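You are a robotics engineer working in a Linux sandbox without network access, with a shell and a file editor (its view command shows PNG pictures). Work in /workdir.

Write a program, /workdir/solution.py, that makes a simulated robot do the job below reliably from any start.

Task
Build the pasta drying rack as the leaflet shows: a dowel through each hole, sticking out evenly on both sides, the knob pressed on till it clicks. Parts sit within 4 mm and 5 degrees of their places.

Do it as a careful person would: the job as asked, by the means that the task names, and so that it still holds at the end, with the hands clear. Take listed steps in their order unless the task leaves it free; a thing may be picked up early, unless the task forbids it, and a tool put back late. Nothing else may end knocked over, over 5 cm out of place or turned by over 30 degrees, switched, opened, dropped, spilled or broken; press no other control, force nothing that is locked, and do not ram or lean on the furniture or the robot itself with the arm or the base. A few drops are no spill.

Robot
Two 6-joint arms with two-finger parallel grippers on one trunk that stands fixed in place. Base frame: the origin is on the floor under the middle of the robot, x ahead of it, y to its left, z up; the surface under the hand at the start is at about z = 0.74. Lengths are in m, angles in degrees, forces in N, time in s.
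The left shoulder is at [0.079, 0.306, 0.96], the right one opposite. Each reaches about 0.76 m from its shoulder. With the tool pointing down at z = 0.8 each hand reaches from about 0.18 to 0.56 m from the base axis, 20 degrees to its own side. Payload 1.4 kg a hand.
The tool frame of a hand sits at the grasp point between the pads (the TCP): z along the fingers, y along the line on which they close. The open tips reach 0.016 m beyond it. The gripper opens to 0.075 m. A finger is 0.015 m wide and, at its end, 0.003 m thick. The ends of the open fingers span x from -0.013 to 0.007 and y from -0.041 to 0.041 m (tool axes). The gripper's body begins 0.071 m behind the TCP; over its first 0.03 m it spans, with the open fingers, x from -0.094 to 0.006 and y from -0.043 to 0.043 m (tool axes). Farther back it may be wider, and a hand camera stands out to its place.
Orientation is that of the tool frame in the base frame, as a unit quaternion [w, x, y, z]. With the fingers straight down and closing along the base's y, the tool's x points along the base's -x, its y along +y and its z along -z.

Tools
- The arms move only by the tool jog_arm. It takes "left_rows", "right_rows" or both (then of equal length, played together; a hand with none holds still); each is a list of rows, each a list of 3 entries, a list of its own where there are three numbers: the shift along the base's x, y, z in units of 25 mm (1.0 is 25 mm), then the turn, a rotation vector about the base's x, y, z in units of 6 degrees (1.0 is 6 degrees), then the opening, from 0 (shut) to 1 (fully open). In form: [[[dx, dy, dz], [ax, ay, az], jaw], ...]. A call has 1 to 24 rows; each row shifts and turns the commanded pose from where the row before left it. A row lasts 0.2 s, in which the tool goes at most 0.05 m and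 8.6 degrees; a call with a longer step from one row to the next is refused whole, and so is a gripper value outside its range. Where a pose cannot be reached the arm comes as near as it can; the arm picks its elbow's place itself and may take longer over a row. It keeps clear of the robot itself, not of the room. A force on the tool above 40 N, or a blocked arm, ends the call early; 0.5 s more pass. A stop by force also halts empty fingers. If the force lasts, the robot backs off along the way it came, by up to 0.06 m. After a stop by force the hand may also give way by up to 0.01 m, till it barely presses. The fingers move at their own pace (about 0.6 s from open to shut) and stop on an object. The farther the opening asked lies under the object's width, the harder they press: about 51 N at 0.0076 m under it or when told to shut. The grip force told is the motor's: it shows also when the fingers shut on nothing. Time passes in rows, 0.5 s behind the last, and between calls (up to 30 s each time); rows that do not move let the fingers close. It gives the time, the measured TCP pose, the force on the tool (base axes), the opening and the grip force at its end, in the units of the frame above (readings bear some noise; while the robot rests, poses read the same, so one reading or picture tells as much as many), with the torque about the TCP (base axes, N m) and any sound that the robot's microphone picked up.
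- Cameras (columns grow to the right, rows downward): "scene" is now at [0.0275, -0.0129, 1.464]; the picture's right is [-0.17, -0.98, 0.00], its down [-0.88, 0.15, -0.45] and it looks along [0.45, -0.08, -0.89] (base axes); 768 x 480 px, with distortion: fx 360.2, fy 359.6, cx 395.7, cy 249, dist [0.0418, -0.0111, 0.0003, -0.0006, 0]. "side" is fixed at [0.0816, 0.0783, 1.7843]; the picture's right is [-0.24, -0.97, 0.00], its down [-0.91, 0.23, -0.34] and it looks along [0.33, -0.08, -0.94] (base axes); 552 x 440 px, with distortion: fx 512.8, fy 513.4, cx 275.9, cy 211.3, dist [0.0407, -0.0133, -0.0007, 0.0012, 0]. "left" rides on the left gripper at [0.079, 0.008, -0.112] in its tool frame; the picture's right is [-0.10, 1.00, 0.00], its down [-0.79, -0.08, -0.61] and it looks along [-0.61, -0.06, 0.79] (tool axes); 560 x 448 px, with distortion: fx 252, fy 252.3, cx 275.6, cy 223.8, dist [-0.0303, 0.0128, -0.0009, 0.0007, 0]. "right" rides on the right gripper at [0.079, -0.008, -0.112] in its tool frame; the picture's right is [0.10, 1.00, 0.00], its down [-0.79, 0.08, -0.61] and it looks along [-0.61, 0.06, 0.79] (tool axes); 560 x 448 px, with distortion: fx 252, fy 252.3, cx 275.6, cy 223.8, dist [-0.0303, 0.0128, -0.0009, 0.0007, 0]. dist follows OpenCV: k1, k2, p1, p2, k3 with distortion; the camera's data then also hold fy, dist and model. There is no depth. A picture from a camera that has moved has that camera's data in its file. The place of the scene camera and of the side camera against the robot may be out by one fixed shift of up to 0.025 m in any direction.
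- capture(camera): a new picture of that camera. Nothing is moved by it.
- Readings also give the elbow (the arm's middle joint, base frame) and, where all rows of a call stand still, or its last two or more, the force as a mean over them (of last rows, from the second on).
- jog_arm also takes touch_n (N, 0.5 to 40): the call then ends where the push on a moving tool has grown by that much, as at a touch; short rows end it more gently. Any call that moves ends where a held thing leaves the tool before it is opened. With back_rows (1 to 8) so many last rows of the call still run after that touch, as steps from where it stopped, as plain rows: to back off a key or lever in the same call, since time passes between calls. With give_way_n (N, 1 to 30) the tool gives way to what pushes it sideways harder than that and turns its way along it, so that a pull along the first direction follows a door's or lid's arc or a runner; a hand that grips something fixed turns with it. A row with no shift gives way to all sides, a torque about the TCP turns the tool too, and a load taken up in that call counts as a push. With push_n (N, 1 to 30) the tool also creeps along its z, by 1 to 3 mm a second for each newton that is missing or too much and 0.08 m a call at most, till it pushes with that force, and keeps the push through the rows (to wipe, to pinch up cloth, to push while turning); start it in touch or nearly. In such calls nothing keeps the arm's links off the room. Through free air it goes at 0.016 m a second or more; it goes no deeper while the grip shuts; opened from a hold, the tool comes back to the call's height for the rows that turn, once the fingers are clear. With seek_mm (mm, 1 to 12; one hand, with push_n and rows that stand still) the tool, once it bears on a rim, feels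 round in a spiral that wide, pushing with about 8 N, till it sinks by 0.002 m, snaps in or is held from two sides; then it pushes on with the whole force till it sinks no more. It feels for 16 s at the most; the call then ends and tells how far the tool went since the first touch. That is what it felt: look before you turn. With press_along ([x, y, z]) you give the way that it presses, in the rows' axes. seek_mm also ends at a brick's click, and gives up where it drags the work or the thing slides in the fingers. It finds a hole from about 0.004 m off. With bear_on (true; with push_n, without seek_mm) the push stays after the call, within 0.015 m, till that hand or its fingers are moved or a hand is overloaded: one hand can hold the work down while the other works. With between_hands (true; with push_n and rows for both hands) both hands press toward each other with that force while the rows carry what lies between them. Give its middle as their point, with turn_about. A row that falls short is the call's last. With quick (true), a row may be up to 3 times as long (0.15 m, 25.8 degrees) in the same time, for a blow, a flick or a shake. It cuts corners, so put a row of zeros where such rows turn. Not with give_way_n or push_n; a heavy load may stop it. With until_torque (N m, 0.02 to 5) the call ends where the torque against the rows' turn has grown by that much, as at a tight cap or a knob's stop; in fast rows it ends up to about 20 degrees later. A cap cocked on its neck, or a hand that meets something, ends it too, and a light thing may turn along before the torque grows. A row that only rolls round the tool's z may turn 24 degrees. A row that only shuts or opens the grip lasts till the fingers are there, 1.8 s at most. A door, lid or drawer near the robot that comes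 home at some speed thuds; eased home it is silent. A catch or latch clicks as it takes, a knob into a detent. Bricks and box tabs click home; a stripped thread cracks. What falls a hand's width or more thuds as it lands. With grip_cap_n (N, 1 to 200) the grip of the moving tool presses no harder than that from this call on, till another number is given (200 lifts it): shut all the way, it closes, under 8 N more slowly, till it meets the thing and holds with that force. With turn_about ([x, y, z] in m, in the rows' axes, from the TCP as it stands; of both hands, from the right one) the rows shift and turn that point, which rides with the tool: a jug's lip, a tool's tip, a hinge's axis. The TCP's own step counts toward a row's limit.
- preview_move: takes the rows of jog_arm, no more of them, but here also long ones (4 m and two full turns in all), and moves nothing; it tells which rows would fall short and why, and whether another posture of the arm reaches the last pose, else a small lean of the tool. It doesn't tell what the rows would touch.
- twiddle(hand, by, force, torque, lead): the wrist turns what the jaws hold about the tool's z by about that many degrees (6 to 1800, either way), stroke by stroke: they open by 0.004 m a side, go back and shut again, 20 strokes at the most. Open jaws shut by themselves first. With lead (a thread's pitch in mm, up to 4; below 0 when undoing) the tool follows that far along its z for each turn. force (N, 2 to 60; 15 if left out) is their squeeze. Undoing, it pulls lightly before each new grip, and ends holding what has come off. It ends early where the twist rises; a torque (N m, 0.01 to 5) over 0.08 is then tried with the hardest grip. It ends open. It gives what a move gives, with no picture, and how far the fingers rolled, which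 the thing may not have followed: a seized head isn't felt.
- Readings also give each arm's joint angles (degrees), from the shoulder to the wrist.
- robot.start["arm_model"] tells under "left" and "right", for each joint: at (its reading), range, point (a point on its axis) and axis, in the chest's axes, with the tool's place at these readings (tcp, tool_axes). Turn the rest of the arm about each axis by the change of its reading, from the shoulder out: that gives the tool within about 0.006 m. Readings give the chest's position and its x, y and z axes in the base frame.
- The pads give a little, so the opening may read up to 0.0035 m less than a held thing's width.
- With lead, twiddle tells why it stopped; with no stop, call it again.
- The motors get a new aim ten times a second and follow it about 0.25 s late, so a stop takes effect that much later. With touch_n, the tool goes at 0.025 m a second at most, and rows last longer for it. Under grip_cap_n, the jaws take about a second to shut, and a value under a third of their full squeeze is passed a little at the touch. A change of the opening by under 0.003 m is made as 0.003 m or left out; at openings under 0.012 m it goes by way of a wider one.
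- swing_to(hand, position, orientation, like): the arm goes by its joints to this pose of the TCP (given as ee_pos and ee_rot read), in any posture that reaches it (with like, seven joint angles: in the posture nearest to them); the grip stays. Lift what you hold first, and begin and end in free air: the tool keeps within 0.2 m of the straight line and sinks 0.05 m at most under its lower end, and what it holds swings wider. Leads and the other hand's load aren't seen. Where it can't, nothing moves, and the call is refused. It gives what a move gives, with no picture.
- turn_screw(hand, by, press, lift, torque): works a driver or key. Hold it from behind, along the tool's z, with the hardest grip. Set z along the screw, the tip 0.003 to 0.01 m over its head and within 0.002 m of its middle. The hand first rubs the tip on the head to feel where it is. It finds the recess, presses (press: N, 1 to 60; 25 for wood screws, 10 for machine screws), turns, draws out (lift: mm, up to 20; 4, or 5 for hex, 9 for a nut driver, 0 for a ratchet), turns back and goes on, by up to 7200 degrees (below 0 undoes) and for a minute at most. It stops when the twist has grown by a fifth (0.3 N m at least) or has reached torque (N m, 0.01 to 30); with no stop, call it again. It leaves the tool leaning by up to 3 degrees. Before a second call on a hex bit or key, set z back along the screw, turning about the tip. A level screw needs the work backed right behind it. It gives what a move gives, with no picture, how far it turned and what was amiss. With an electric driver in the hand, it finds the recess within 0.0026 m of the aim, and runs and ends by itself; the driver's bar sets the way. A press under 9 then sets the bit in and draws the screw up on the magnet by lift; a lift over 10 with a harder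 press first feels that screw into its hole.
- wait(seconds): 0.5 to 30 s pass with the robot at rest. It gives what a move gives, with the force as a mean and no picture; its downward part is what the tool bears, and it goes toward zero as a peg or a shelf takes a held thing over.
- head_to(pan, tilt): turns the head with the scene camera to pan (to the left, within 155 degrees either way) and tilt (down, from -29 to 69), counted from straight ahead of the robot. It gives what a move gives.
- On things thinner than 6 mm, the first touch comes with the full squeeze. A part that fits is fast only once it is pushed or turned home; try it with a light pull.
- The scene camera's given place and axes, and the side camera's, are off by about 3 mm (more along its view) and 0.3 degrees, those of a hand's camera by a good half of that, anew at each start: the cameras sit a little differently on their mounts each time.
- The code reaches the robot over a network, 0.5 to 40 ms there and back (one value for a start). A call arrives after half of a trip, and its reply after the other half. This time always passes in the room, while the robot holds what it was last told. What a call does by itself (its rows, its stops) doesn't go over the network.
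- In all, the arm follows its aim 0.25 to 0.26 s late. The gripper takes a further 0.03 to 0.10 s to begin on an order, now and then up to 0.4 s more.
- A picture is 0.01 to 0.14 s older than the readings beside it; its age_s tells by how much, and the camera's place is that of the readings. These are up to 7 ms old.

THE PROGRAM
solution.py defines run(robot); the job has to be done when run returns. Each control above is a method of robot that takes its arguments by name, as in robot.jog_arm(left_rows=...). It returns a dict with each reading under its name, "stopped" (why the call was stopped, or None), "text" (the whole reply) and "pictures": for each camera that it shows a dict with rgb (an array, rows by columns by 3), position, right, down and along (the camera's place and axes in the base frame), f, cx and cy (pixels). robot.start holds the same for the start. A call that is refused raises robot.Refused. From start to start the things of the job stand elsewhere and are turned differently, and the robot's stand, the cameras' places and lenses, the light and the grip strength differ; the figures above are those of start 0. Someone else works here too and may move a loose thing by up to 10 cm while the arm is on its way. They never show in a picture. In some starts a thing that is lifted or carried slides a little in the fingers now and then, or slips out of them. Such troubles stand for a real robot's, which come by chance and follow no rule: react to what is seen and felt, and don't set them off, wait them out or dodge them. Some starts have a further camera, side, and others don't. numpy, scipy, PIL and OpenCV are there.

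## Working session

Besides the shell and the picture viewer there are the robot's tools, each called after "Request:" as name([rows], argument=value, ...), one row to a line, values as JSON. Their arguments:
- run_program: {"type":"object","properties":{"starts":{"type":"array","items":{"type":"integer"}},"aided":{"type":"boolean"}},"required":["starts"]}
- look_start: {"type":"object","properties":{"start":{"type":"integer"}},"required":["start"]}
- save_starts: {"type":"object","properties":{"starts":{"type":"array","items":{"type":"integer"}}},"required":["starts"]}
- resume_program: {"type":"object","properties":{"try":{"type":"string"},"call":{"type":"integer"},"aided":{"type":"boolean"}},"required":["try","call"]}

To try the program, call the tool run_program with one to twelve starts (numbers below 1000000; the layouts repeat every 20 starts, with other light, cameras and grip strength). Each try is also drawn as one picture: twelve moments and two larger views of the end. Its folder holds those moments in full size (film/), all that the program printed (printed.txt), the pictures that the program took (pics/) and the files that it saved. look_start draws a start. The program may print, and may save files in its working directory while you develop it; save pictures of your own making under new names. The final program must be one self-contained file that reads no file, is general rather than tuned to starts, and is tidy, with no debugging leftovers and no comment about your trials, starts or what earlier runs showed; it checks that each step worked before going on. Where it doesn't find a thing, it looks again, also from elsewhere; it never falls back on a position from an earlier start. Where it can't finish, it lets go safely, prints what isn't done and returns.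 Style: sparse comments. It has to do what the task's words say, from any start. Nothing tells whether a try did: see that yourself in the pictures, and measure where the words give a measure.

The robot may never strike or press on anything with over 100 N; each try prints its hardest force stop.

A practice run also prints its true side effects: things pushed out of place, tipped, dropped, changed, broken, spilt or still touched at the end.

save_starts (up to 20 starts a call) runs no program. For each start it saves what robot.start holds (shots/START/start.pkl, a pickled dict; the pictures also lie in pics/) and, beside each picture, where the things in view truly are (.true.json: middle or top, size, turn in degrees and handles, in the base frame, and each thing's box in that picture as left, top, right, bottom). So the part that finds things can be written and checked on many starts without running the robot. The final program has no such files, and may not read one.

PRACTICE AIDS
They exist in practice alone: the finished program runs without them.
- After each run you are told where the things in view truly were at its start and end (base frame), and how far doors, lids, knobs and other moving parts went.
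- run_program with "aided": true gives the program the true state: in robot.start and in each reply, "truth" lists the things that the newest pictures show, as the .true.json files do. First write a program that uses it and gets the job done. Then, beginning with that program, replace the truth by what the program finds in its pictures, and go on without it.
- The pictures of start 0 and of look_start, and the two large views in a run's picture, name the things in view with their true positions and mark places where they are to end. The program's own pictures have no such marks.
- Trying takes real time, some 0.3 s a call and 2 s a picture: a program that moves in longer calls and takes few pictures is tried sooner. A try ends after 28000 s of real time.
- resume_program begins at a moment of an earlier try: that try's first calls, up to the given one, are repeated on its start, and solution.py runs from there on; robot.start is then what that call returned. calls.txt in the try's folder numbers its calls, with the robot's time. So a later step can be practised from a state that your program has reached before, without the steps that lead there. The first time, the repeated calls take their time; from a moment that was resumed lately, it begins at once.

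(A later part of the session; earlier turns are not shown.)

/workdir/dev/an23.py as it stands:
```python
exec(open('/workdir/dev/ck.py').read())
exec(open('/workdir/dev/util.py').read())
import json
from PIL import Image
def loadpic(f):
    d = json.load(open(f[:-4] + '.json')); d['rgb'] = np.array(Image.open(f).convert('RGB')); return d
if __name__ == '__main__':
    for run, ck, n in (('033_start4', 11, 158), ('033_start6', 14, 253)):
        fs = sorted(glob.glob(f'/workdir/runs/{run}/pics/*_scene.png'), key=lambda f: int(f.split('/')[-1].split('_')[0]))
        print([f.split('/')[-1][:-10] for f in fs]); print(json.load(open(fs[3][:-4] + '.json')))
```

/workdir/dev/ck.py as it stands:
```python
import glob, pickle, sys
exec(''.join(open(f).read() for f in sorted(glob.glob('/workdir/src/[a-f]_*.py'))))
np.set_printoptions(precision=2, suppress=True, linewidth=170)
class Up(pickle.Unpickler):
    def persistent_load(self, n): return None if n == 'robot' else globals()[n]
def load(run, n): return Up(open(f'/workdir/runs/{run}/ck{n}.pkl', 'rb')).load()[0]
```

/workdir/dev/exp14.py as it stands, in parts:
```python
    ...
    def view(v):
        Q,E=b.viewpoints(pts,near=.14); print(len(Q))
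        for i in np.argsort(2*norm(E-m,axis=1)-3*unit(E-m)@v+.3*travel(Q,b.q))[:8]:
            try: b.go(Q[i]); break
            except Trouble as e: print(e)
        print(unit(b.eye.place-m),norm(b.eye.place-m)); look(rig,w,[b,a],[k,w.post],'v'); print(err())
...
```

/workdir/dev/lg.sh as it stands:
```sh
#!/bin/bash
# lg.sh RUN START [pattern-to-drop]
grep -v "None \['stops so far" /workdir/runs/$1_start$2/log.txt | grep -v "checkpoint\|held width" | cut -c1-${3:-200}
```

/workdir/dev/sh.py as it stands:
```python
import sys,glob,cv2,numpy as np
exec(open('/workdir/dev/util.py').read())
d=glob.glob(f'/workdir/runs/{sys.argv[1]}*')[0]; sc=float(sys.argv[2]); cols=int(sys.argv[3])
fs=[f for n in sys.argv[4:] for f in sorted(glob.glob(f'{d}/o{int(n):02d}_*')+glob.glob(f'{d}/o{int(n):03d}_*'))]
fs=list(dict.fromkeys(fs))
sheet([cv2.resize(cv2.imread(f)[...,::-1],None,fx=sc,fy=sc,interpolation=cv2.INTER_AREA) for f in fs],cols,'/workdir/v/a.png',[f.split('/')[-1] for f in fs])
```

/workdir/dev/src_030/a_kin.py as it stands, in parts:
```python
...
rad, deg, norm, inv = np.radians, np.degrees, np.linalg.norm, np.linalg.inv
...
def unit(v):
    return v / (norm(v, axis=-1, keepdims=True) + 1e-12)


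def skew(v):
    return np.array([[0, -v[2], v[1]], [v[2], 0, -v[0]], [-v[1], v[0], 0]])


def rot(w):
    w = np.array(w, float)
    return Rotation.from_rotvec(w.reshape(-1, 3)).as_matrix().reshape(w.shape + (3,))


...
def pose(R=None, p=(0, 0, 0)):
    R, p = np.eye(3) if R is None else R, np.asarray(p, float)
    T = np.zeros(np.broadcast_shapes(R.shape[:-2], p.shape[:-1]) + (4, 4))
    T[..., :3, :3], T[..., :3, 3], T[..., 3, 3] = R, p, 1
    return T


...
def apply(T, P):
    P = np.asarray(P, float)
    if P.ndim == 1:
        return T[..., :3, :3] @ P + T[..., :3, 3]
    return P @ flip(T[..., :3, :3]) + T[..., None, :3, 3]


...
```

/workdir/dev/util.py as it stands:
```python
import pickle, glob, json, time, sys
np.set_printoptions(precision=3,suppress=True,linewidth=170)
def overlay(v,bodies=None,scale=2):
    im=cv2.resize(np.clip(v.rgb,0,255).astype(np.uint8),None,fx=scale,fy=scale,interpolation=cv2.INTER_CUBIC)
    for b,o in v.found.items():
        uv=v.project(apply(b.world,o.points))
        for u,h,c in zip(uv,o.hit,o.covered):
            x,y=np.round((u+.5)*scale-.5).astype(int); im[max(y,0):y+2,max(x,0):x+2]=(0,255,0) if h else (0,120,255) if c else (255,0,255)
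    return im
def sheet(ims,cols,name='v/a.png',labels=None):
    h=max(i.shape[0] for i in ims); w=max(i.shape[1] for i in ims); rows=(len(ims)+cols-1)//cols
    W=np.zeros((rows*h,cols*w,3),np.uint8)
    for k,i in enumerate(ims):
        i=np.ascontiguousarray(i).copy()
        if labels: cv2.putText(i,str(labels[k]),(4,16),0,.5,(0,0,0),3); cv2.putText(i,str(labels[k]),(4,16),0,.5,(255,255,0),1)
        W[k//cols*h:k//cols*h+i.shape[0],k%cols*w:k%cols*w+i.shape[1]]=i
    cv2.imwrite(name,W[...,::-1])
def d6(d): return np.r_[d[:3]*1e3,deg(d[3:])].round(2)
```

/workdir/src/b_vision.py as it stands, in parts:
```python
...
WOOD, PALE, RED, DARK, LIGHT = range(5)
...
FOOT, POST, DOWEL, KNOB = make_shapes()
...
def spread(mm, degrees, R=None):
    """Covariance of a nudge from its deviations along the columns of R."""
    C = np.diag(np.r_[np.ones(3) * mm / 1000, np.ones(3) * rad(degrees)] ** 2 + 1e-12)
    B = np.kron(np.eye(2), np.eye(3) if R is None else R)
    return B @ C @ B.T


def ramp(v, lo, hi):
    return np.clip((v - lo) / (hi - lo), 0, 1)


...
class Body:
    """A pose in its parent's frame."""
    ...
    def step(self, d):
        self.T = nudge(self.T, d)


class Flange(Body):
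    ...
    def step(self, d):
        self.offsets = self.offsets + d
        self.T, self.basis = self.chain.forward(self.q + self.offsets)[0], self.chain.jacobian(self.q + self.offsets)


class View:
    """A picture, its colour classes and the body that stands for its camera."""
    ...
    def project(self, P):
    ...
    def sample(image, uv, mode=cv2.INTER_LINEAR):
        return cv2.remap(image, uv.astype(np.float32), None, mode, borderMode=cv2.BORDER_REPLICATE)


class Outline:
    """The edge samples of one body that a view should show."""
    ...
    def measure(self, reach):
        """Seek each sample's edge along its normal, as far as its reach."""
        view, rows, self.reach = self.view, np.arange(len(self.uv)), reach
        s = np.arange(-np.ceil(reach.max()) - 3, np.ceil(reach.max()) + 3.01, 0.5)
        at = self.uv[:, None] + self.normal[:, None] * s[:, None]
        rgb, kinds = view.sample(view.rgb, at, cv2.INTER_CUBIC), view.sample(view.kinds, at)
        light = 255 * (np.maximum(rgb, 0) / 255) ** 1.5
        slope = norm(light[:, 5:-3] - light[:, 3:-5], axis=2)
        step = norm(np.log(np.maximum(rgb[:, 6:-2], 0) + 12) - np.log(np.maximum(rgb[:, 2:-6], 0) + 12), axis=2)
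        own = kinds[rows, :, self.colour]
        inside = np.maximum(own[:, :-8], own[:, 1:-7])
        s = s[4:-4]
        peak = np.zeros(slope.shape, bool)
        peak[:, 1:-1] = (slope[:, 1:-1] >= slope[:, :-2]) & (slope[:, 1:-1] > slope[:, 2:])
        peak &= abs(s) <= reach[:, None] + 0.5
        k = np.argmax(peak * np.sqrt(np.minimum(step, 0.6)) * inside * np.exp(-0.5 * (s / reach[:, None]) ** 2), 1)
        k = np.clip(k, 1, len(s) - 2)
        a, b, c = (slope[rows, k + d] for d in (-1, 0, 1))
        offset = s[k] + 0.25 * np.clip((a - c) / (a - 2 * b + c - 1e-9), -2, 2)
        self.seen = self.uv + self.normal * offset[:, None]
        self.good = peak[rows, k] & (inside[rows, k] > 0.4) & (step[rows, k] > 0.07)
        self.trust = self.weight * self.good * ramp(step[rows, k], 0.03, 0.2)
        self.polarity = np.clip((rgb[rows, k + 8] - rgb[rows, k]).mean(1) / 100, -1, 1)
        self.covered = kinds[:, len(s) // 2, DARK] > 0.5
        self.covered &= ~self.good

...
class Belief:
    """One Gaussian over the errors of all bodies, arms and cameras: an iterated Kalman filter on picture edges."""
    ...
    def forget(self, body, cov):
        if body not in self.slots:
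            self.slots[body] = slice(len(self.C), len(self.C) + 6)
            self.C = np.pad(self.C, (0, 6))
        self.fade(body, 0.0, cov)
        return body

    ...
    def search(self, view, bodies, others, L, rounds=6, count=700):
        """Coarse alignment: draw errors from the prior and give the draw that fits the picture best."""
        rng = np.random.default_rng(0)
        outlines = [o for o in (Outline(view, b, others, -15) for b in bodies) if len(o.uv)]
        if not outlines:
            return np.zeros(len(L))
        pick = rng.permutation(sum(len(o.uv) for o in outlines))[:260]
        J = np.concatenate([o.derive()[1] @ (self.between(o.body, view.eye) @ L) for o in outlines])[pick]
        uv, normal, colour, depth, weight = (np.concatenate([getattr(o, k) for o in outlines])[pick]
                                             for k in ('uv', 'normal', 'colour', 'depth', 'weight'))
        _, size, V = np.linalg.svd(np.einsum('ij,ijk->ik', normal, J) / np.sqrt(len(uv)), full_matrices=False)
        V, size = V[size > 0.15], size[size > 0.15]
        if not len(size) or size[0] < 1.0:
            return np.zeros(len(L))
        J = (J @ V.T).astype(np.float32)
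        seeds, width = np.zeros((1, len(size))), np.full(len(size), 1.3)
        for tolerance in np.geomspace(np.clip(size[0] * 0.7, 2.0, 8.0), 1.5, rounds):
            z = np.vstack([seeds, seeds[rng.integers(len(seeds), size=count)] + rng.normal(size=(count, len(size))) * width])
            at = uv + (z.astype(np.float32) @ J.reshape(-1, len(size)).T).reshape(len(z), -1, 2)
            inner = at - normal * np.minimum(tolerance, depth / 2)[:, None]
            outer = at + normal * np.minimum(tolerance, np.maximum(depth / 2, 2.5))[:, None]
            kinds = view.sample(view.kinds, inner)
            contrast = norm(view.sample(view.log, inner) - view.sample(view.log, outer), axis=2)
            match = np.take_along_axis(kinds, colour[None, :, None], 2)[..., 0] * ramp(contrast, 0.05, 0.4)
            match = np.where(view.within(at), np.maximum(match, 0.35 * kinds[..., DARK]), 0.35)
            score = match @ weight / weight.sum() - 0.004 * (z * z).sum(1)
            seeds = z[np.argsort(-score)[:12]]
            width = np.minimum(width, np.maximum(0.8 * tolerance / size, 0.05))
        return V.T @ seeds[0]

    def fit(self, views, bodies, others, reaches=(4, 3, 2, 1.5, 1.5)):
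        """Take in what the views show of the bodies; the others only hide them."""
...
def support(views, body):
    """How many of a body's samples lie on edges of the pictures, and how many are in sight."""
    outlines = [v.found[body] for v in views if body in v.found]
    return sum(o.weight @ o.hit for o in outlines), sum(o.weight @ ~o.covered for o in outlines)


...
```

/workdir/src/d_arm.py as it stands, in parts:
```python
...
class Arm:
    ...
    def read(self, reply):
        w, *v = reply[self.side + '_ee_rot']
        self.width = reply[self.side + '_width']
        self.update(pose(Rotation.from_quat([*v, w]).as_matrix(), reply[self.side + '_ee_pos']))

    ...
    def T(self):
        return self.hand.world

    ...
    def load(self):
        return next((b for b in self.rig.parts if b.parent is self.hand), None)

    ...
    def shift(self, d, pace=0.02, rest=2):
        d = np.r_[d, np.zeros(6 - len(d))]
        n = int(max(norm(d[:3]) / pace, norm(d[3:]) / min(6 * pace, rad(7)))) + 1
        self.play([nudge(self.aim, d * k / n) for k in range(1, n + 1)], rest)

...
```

```bash
cd /workdir; python dev/sh.py 035_start6 0.75 3 13 14 15 261 277 278; dev/lg.sh 035 7 200 | sed -n '/STEP 8/,/STEP 9/p' | head -40
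```

```text
 161.6 STEP 8 thread 0
 161.6  pick d4 left grasp 13 comfort 21 [277.18 218.37 757.86]
 172.5    ERR 31 d4 [ 7. -5.  1.]
 173.9    ERR 32 d4 [ 7. -4.  1.]
 180.7    ERR 33 34 d4 [ 7. -5. -3.]
 180.7  enter d4 left comfort 22 way [-0.69 -0.72 -0.03]
 184.1    ERR 35 36 d4 [-2. -3. -1.]
 184.1    inhand 35 36 d4 [-7.4  0.1 -0.8 -0.   0.2 -0.1]
 189.9    ERR 37 d4 [-2. -3. -0.]
 191.5    ERR 38 d4 [-1. -3.  0.]
 199.6    ERR 41 d4 [-1. -3. -1.]
 200.8    ERR 42 d4 [-2. -3. -0.]
 202.1    ERR 43 d4 [-1. -4. -1.]
 208.8    TRUTH moved rack foot [299. -27. 755.] -135.0 -> [293. -33. 755.] -135.0 @ pic 44
 208.8    ERR 44 d4 [-3. -5. -3.] f [-12.  -2.   0.]
 208.8   see 44r d4 34/94 f 26/60 | moved [-0.1  0.   0.2 -0.1  0.1 -0. ] ASTRAY p
 208.8   see 44r  | moved [0. 0. 0. 0. 0. 0.] ASTRAY d4 p f
 208.8 TROUBLE the dowel is not where it was @ ['thread:1726', 'enter:1536', 'confirm:1374']
 217.4   find 45 missing []
 217.4  put d4 [313.79 169.04 745.  ]
 232.8    TRUTH new long dowel [314. 166. 745.] 4.0 @ pic 48
 232.8    ERR 48 d4 [ 5. -4. -0.]
 232.8  put off [-4.8  0.4 -0.1 -0.   0.  -0.2]
 232.8  pick k right grasp 5 comfort 13 [ 327.91 -145.04  756.08]
 250.0    inhand 51 52 k [-2.2 -0.4  3.3 -0.3  0.8  0.3]
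 250.0  put k [ 325.   -160.44  756.  ]
 257.8    TRUTH moved red knob [ 326. -149.  756.] -175.0 -> [ 323. -165.  756.] 170.0 @ pic 55
 257.8  put off [ 0.5 -1.5 -0.2  0.   0.  -0. ]
 257.8  pick d4 left grasp 15 comfort 13 [309.03 169.42 744.95]
 266.8    ERR 56 d4 [ 5. -4. -0.]
 269.1    ERR 57 d4 [ 5. -4. -0.]
 277.0  enter d4 left comfort 18 way [-0.71 -0.7  -0.05]
 281.2    ERR 60 61 d4 [ 5. -4.  0.]
 286.8    ERR 62 d4 [-0. -4.  1.]
 286.8    inhand 62 d4 [-4.3 -0.   2.2  0.   0.5  0. ]
 288.2    ERR 63 d4 [-0. -4.  1.]
 293.7    ERR 64 d4 [-0. -3.  2.]
 295.4    ERR 65 d4 [-1. -3.  2.]
 296.7    ERR 66 d4 [-1. -3.  2.]
 303.4    slid 67 dowel -5
```

View /workdir/v/a.png

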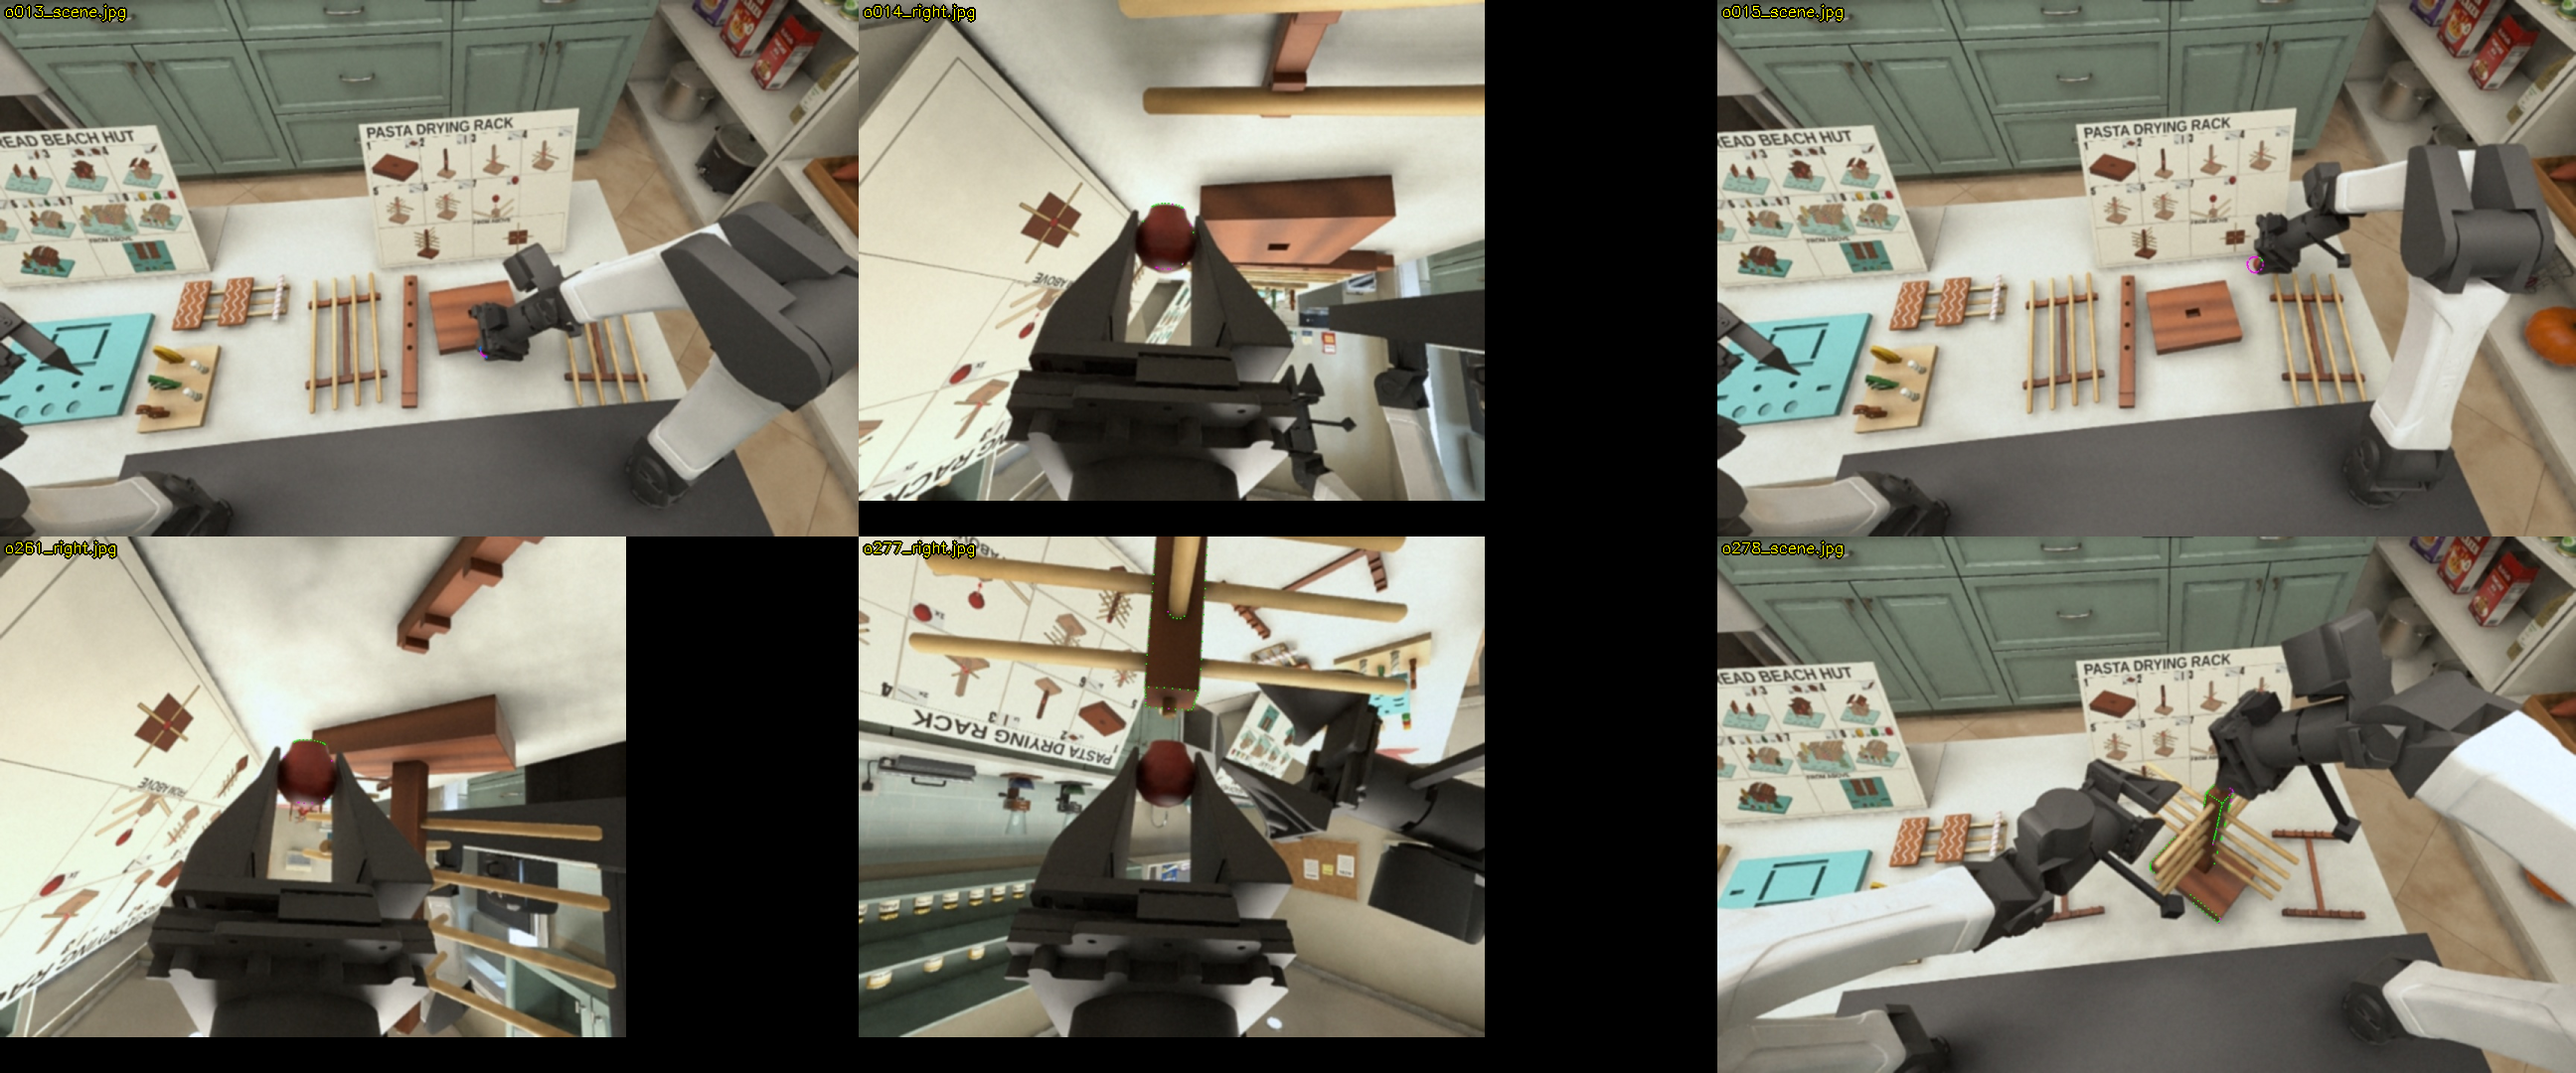

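```bash
cd /workdir; python dev/sh.py 035_start7 0.75 3 37 38 39 42 43 44
```

```text
(no output)
```

View /workdir/v/a.png

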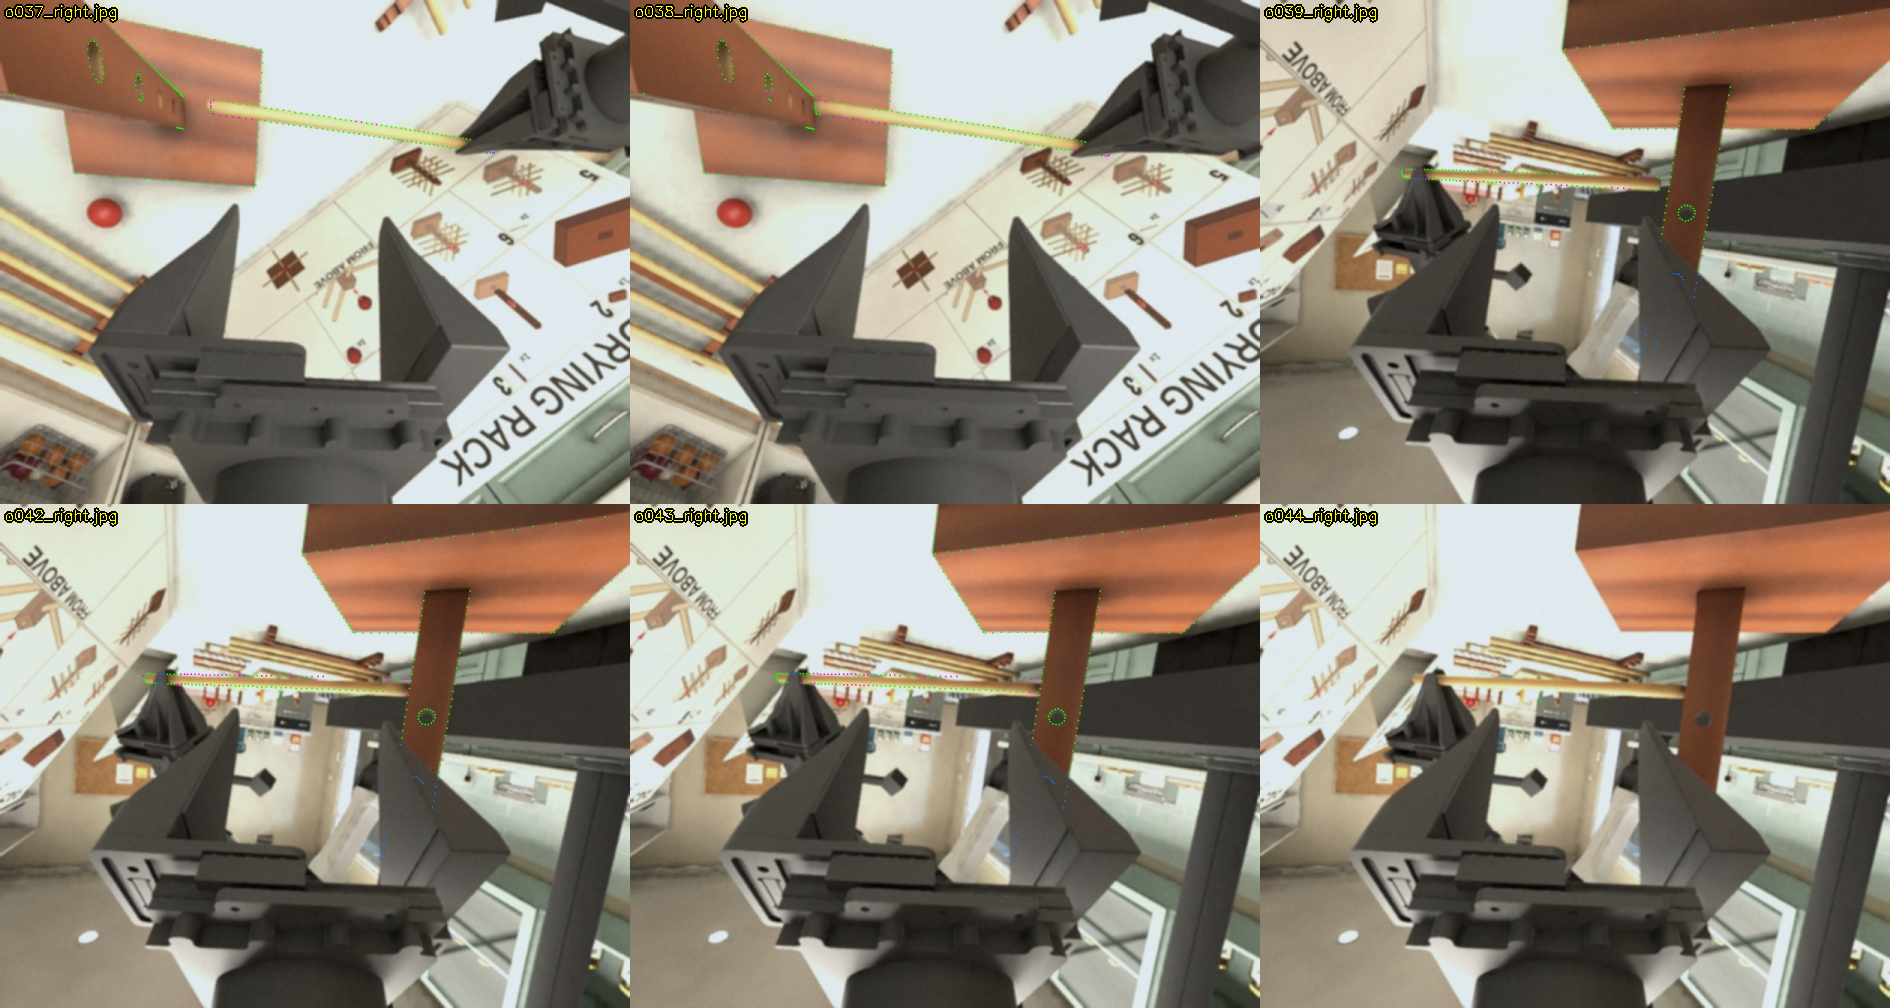

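```bash
cd /workdir; cat > dev/rec.py <<'E'
exec(open('/workdir/dev/an23.py').read().split("if __name__")[0])
import os
SHAPE = dict(f=FOOT, p=POST, k=KNOB, d=DOWEL)
def records(run): return pickle.load(open(f'/workdir/runs/{run}/rec.pkl', 'rb'))
def views_of(run, r):
    out = []
    for call, name, n, eye, beads, gain, truth in r['views']:
        f = glob.glob(f'/workdir/runs/{run}/pics/{call:03d}_{name}.png')
        if not f: continue
        v = View(loadpic(f[0]), Body(eye), beads.astype(float), gain); v.n, v.name, v.truth = n, name, truth; out.append(v)
    return out
def things_of(r): return {k: Body(T, None, SHAPE[k[0]]) for k, (T, _) in r['things'].items()}
def rec_at(run, n): return [r for r in records(run) if any(v[2] == n for v in r['views'])][-1]
def crop(v, lo, hi, sc, bodies=(), kinds=False):
    im = v.kinds[..., [WOOD, PALE, DARK]] * 255 if kinds else v.rgb
    im = cv2.resize(np.clip(im, 0, 255).astype(np.uint8)[lo[1]:hi[1], lo[0]:hi[0]], None, fx=sc, fy=sc, interpolation=cv2.INTER_NEAREST)
    for b in bodies:
        o = Outline(v, b, [])
        for u in o.uv: cv2.circle(im, tuple(np.round((u - lo + .5) * sc).astype(int).tolist()), 1, (0, 0, 255) if not kinds else (255, 255, 255), -1)
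    return im
E
cat > dev/an25.py <<'E'
exec(open('/workdir/dev/rec.py').read())
run = '035_start7'; ims = []
for n in (39, 43):
    r = rec_at(run, n); v = views_of(run, r)[0]; th = things_of(r); print(r['views'][0][5])
    ims += [crop(v, (120, 135), (390, 185), 6, [th['d4']]), crop(v, (120, 135), (390, 185), 6, [th['d4']], True)]
    print(v.rgb[156:172, 330].round().astype(int).tolist())
cv2.imwrite('/workdir/v/a.png', np.vstack(ims)[..., ::-1])
E
python dev/an25.py
```

```text
Traceback (most recent call last):
  File "/workdir/dev/an25.py", line 4, in <module>
    r = rec_at(run, n); v = views_of(run, r)[0]; th = things_of(r); print(r['views'][0][5])
                            ~~~~~~~~~~~~~~~~^^^
IndexError: list index out of range
```

View /workdir/v/a.png

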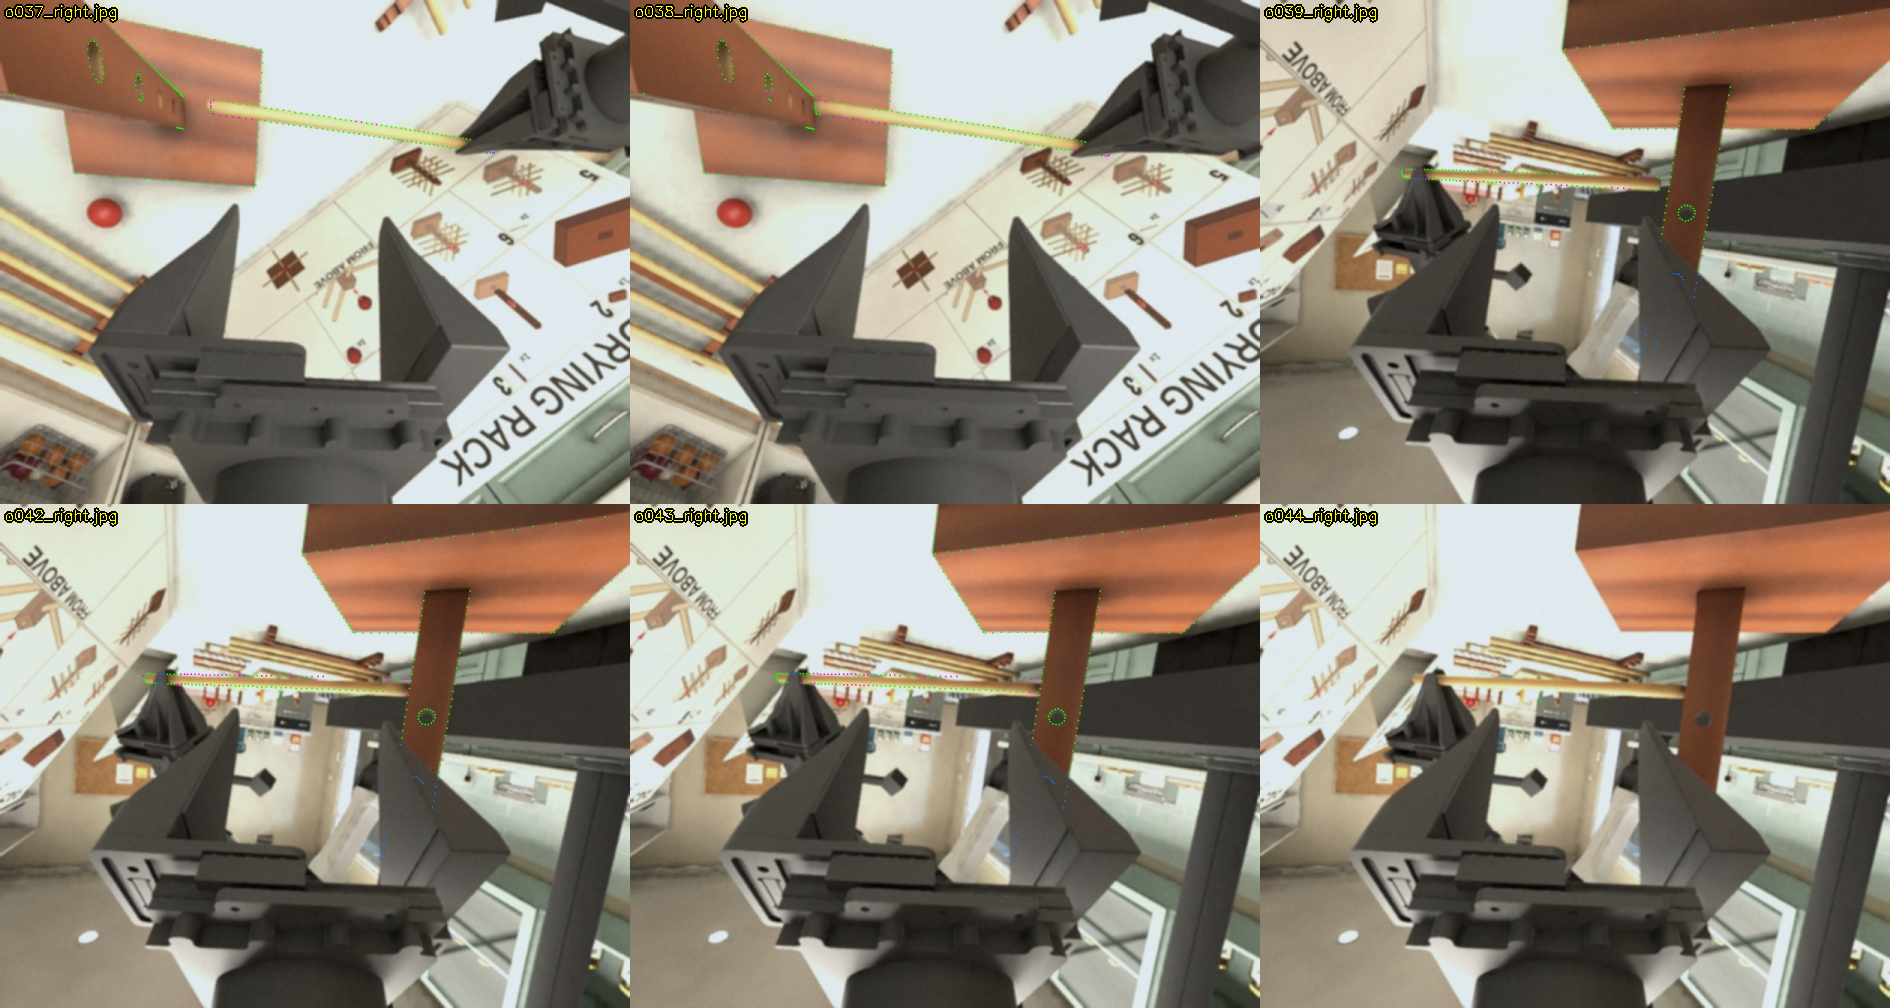

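```bash
cd /workdir; ls runs/035_start7/pics/*.png | sed 's/.*\///' | sort -n | sed -n 5,50p | tr '\n' ' '; python - <<'E'
import pickle
R = pickle.load(open('/workdir/runs/035_start7/rec.pkl', 'rb'))
print([(v[0], v[1], v[2]) for r in R[:36] for v in r['views']])
E
sed -n 1,16p runs/035_start7/calls.txt
```

```text
008_scene.png 012_left.png 017_left.png 021_left.png 026_left.png 032_right.png 037_right.png 042_right.png 047_right.png 052_scene.png 058_left.png 060_left.png 068_left.png 069_scene.png 072_left.png 073_scene.png 079_left.png 082_left.png 086_left.png 091_left.png 092_scene.png 095_left.png 096_scene.png 099_right.png 101_right.png 105_right.png 107_right.png 109_right.png 113_right.png 115_right.png 119_right.png 126_left.png 128_left.png 136_left.png 137_scene.png 140_left.png 141_scene.png 144_right.png 146_right.png 150_right.png 152_right.png 154_right.png 156_right.png 158_right.png 162_right.png 167_scene.png [(7, 'scene', 0), (10, 'left', 1), (14, 'left', 2), (17, 'left', 3), (21, 'left', 4), (26, 'right', 5), (29, 'right', 6), (33, 'right', 7), (37, 'right', 8), (41, 'scene', 9), (45, 'left', 10), (47, 'left', 11), (54, 'left', 12), (55, 'scene', 13), (58, 'left', 14), (59, 'scene', 15), (64, 'left', 16), (67, 'left', 17), (70, 'left', 18), (75, 'left', 19), (76, 'scene', 20), (79, 'left', 21), (80, 'scene', 22), (83, 'right', 23), (85, 'right', 24), (88, 'right', 25), (90, 'right', 26), (92, 'right', 27), (95, 'right', 28), (97, 'right', 29), (101, 'right', 30), (107, 'left', 31), (109, 'left', 32), (116, 'left', 33), (117, 'scene', 34), (120, 'left', 35), (121, 'scene', 36), (124, 'right', 37), (126, 'right', 38), (129, 'right', 39), (131, 'right', 40), (133, 'right', 41)]
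1 0.2 s preview_move
2 3.7 s jog_arm
3 3.7 s preview_move
4 7.4 s jog_arm
5 8.6 s head_to
6 9.6 s wait
7 9.6 s capture
8 26.6 s preview_move
9 31.1 s jog_arm
10 31.1 s capture
11 31.4 s preview_move
12 36.8 s jog_arm
13 38.9 s jog_arm
14 38.9 s capture
15 39.4 s preview_move
16 41.9 s jog_arm
```

```bash
cd /workdir; python - <<'E'
s = open('dev/rec.py').read()
s = s.replace("""        f = glob.glob(f'/workdir/runs/{run}/pics/{call:03d}_{name}.png')
        if not f: continue
        v = View(loadpic(f[0])""", """        f = files(run)[call]; assert name in f
        v = View(loadpic(f)""")
s = s.replace("def views_of", """import functools
@functools.lru_cache(None)
def files(run):
    fs = sorted((f for f in glob.glob(f'/workdir/runs/{run}/pics/*.png') if '/000_' not in f), key=lambda f: int(f.split('/')[-1].split('_')[0]))
    calls = [int(l.split()[0]) for l in open(f'/workdir/runs/{run}/calls.txt') if 'capture' in l]
    assert len(fs) == len(calls), (len(fs), len(calls))
    return dict(zip(calls, fs))
def views_of""")
open('dev/rec.py', 'w').write(s)
E
python dev/an25.py
```

```text
[0.882 0.92  0.938]
[[128, 100, 69], [128, 95, 62], [129, 91, 55], [134, 95, 56], [144, 104, 61], [154, 114, 68], [167, 127, 78], [184, 143, 91], [201, 163, 108], [217, 183, 129], [223, 197, 145], [211, 189, 143], [160, 140, 105], [96, 81, 59], [62, 53, 42], [53, 49, 42]]
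[0.882 0.92  0.938]
[[151, 130, 102], [153, 127, 97], [144, 112, 76], [140, 102, 62], [144, 103, 60], [151, 110, 64], [162, 120, 71], [175, 133, 82], [191, 152, 98], [208, 175, 120], [221, 200, 145], [224, 218, 165], [207, 205, 160], [145, 136, 102], [80, 71, 51], [60, 54, 43]]
```

View /workdir/v/a.png

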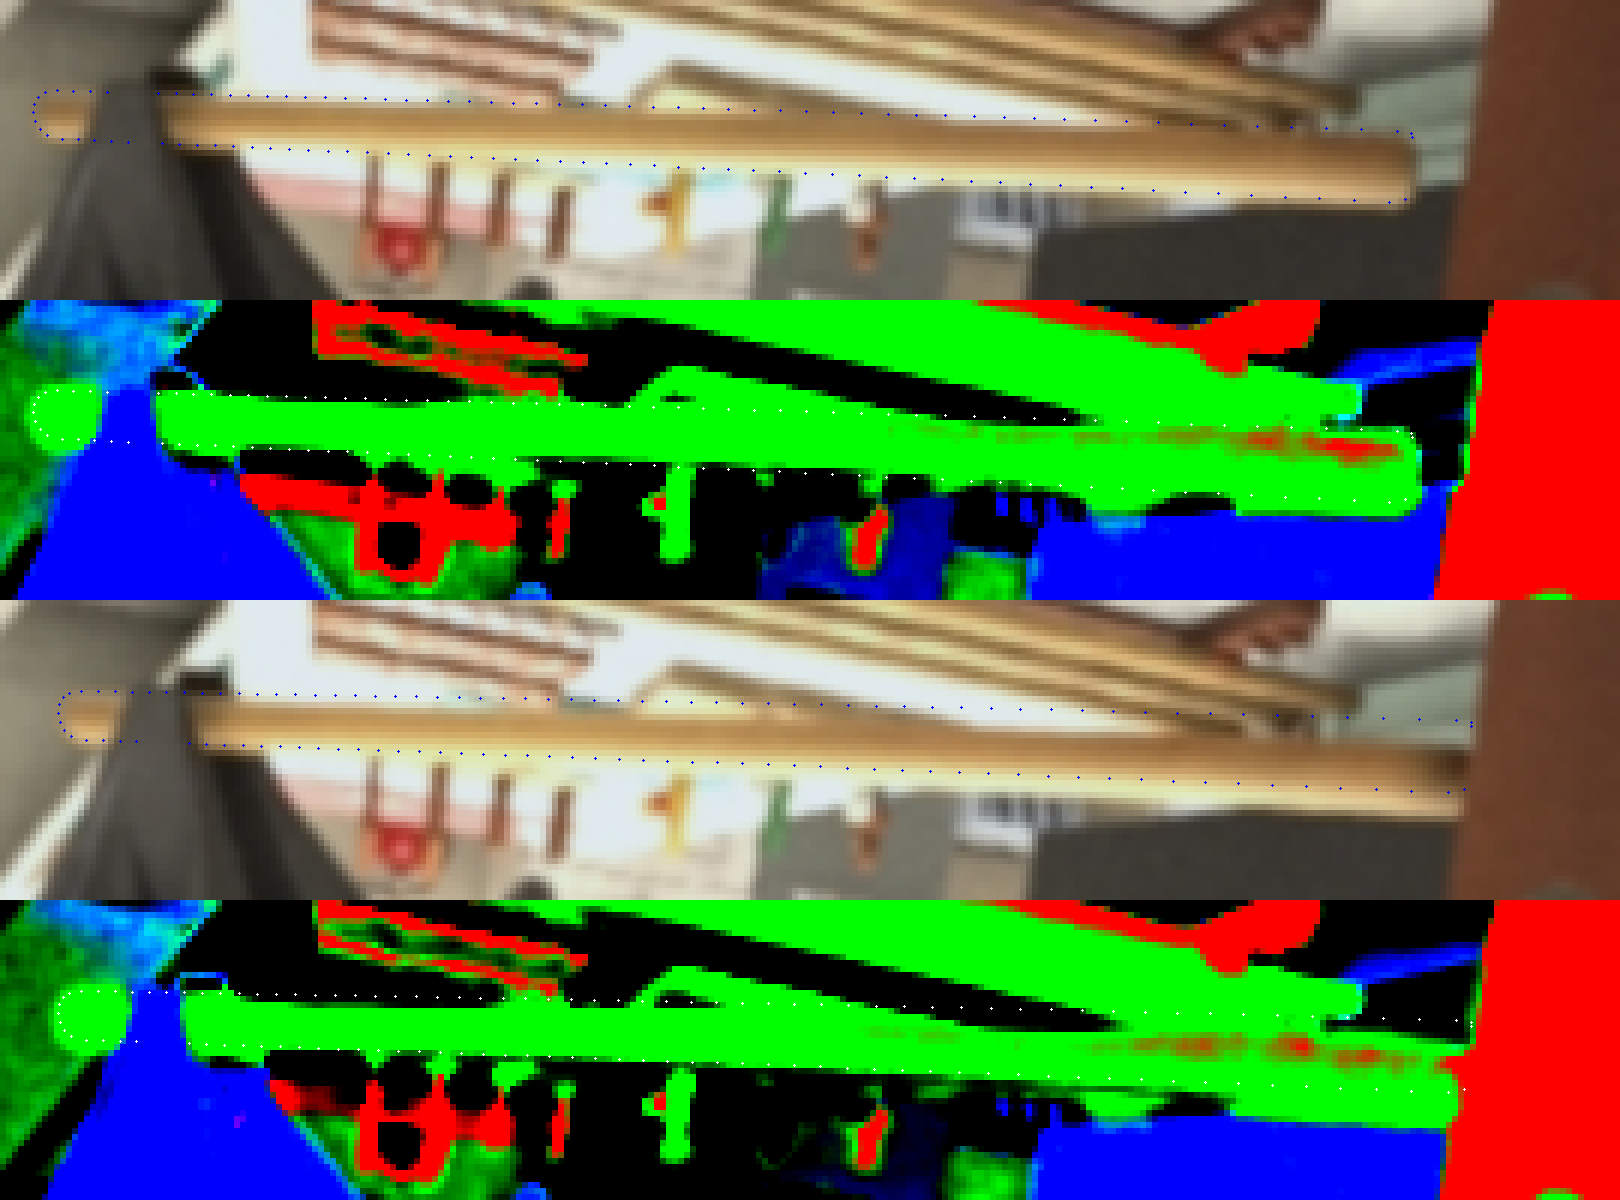

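```bash
cd /workdir; cat > dev/an26.py <<'E'
exec(open('/workdir/dev/rec.py').read())
RUNS = sys.argv[1:]
def fit1(v, th, k, T, mm, dg, pivot):
    b = th[k]; b.T = T; B = Belief(); J = np.eye(6); J[:3, 3:] = -skew(T[:3, 3] - pivot)
    B.forget(b, J @ spread(mm, dg) @ J.T + spread(0.3, 0.02)); B.fit([v], [b], list(th.values()))
    return b.T, support([v], b)
def tip_px(v, A, B):
    P = np.array([[0.14, 0, 0], [0.1, 0, 0]]); a, b = v.project(apply(A, P)), v.project(apply(B, P)); d = unit(a[1] - a[0])
    return abs(np.cross(np.r_[d, 0], np.r_[b[0] - a[0], 0])[2])
if __name__ == '__main__':
  for run in RUNS:
    out = []
    for r in records(run):
        held = [(k, p) for k, (T, p) in r['things'].items() if p in ('left', 'right') and k[0] == 'd' and k in r['bodies']]
        if not held or 'slide' in r['where'] or len(r['views']) > 1 or r['views'][0][1] in ('scene', held[0][1]): continue
        k, side = held[0]; v = views_of(run, r)[0]; th = things_of(r); T = th[k].T; piv = r['hands'][side][:3, 3]
        T0, s0 = fit1(v, th, k, T, 0.1, 0.02, piv); T1, s1 = fit1(v, th, k, T, 1.5, 1.0, piv)
        out.append((v.n, s0[0], s0[1], s1[0], s1[1], tip_px(v, T, T1)))
    out = np.array(out); ratio = out[:, 1] / np.maximum(out[:, 2], 1)
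    print(run, len(out), 'ratio pct', np.percentile(ratio, [2, 10, 25, 50, 75]), 'tip px pct', np.percentile(out[:, 5], [50, 90, 98]))
    for o in out[(out[:, 5] > 1.3) | (ratio < 0.6)]: print('   ', o.round(1))
E
python dev/an26.py 035_start7 035_start1 035_start3 035_start5 035_start6 035_start8
```

```text
035_start7 58 ratio pct [0.531 0.601 0.664 0.839 0.923] tip px pct [0.054 0.161 2.629]
    [ 39.   74.5 109.5  71.5 103.5   3. ]
    [ 44.   35.   94.   57.  100.    7.2]
    [146.   63.  112.5  64.  112.5   0. ]
    [147.   66.  110.5  67.  110.5   0.1]
    [148.   40.   76.   43.   76.    0.1]
    [151.  43.  75.  43.  75.   0.]
    [190.   67.  112.   67.  112.    0.1]
035_start1 55 ratio pct [0.786 0.814 0.856 0.934 0.978] tip px pct [0.036 0.112 0.147]
035_start3 66 ratio pct [0.639 0.755 0.832 0.892 0.953] tip px pct [0.052 0.224 3.172]
    [152.   58.5  94.   90.   94.5   5.2]
    [153.   57.5  95.   86.5  94.5   4.3]
035_start5 70 ratio pct [0.76  0.795 0.856 0.928 0.955] tip px pct [0.033 0.1   0.348]
    [158.   88.5 111.   90.  109.5   1.6]
035_start6 63 ratio pct [0.755 0.815 0.853 0.923 0.966] tip px pct [0.024 0.109 0.191]
035_start8 57 ratio pct [0.769 0.832 0.89  0.927 0.955] tip px pct [0.021 0.053 0.091]
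```

```bash
cd /workdir; cat > dev/an27.py <<'E'
exec(open('/workdir/dev/an26.py').read().split("if __name__")[0])
rng = np.random.default_rng(0); tot = bad = 0; lst = []; ratios = []
for run, every in (('035_start7', 1), ('035_start3', 2), ('035_start5', 3), ('035_start6', 3)):
    i = 0
    for r in records(run):
        held = [(k, p) for k, (T, p) in r['things'].items() if p in ('left', 'right') and k[0] == 'd' and k in r['bodies']]
        if not held or 'slide' in r['where'] or len(r['views']) > 1 or r['views'][0][1] in ('scene', held[0][1]): continue
        i += 1
        if i % every: continue
        k, side = held[0]; v = views_of(run, r)[0]; th = things_of(r); T = th[k].T; piv = r['hands'][side][:3, 3]
        res = []
        for j in range(5):
            d = rng.normal(size=6) * np.r_[[0.0015] * 3, [rad(0.8)] * 3]
            Tp = shift(piv + d[:3]) @ pose(rot(d[3:])) @ shift(-piv) @ T
            res.append(fit1(v, th, k, Tp, 1.5, 0.8, piv))
        best = max(res, key=lambda x: 2 * x[1][0] - x[1][1]); off = [tip_px(v, best[0], x[0]) for x in res]; ratios.append(best[1][0] / max(best[1][1], 1))
        n = sum(o > 1.2 for o in off); tot += 5; bad += n
        if n or tip_px(v, T, best[0]) > 1.2: lst.append(f'{run[-1]}:{v.n} x{n} ({best[1][0]:.0f} vs {max([x[1][0] for x, o in zip(res, off) if o > 1.2] or [0]):.0f}) rec {tip_px(v, T, best[0]):.1f}')
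print(bad, '/', tot, np.percentile(ratios, [2, 10, 50]), lst)
E
time python dev/an27.py
cp src/b_vision.py dev/b_vision_035.py
python - <<'E'
def sub(f, a, b, n=1):
    s = open(f).read(); assert s.count(a) == n, (f, a, s.count(a)); open(f, 'w').write(s.replace(a, b))
f = '/workdir/src/b_vision.py'
sub(f, '''        inside = np.maximum(own[:, :-8], own[:, 1:-7])
''', '''        inside = np.maximum(own[:, :-8], own[:, 1:-7])
        plain = 1 - 0.5 * (self.colour == PALE)[:, None] * own[:, 8:] * (step < 0.45)
''')
sub(f, "* inside * np.exp(", "* inside * plain * np.exp(")
sub(f, "self.trust = self.weight * self.good * ramp(step[rows, k], 0.03, 0.2)", "self.trust = self.weight * self.good * ramp(step[rows, k], 0.03, 0.2) * plain[rows, k]")
sub(f, '''            match = np.take_along_axis(kinds, colour[None, :, None], 2)[..., 0] * ramp(contrast, 0.05, 0.4)
''', '''            match = np.take_along_axis(kinds, colour[None, :, None], 2)[..., 0] * ramp(contrast, 0.05, 0.4)
            match *= 1 - 0.4 * (colour == PALE) * view.sample(view.kinds, outer)[..., PALE]
''')
E
python dev/an27.py
```

```text
13 / 675 [0.608 0.689 0.909] ['7:39 x0 (75 vs 0) rec 2.9', '7:42 x4 (79 vs 70) rec 4.1', '7:44 x0 (66 vs 0) rec 7.5', '7:148 x1 (45 vs 38) rec 0.1', '7:151 x4 (43 vs 43) rec 4.1', '3:153 x0 (91 vs 0) rec 4.3', '6:330 x4 (20 vs 20) rec 1.0']
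7 / 675 [0.598 0.676 0.915] ['7:39 x1 (80 vs 72) rec 0.9', '7:42 x1 (79 vs 65) rec 4.0', '7:44 x0 (66 vs 0) rec 7.1', '7:151 x1 (41 vs 34) rec 0.1', '3:153 x0 (90 vs 0) rec 4.3', '6:330 x4 (19 vs 20) rec 3.7']
real	0m40.116s
user	0m52.563s
sys	0m0.336s
```

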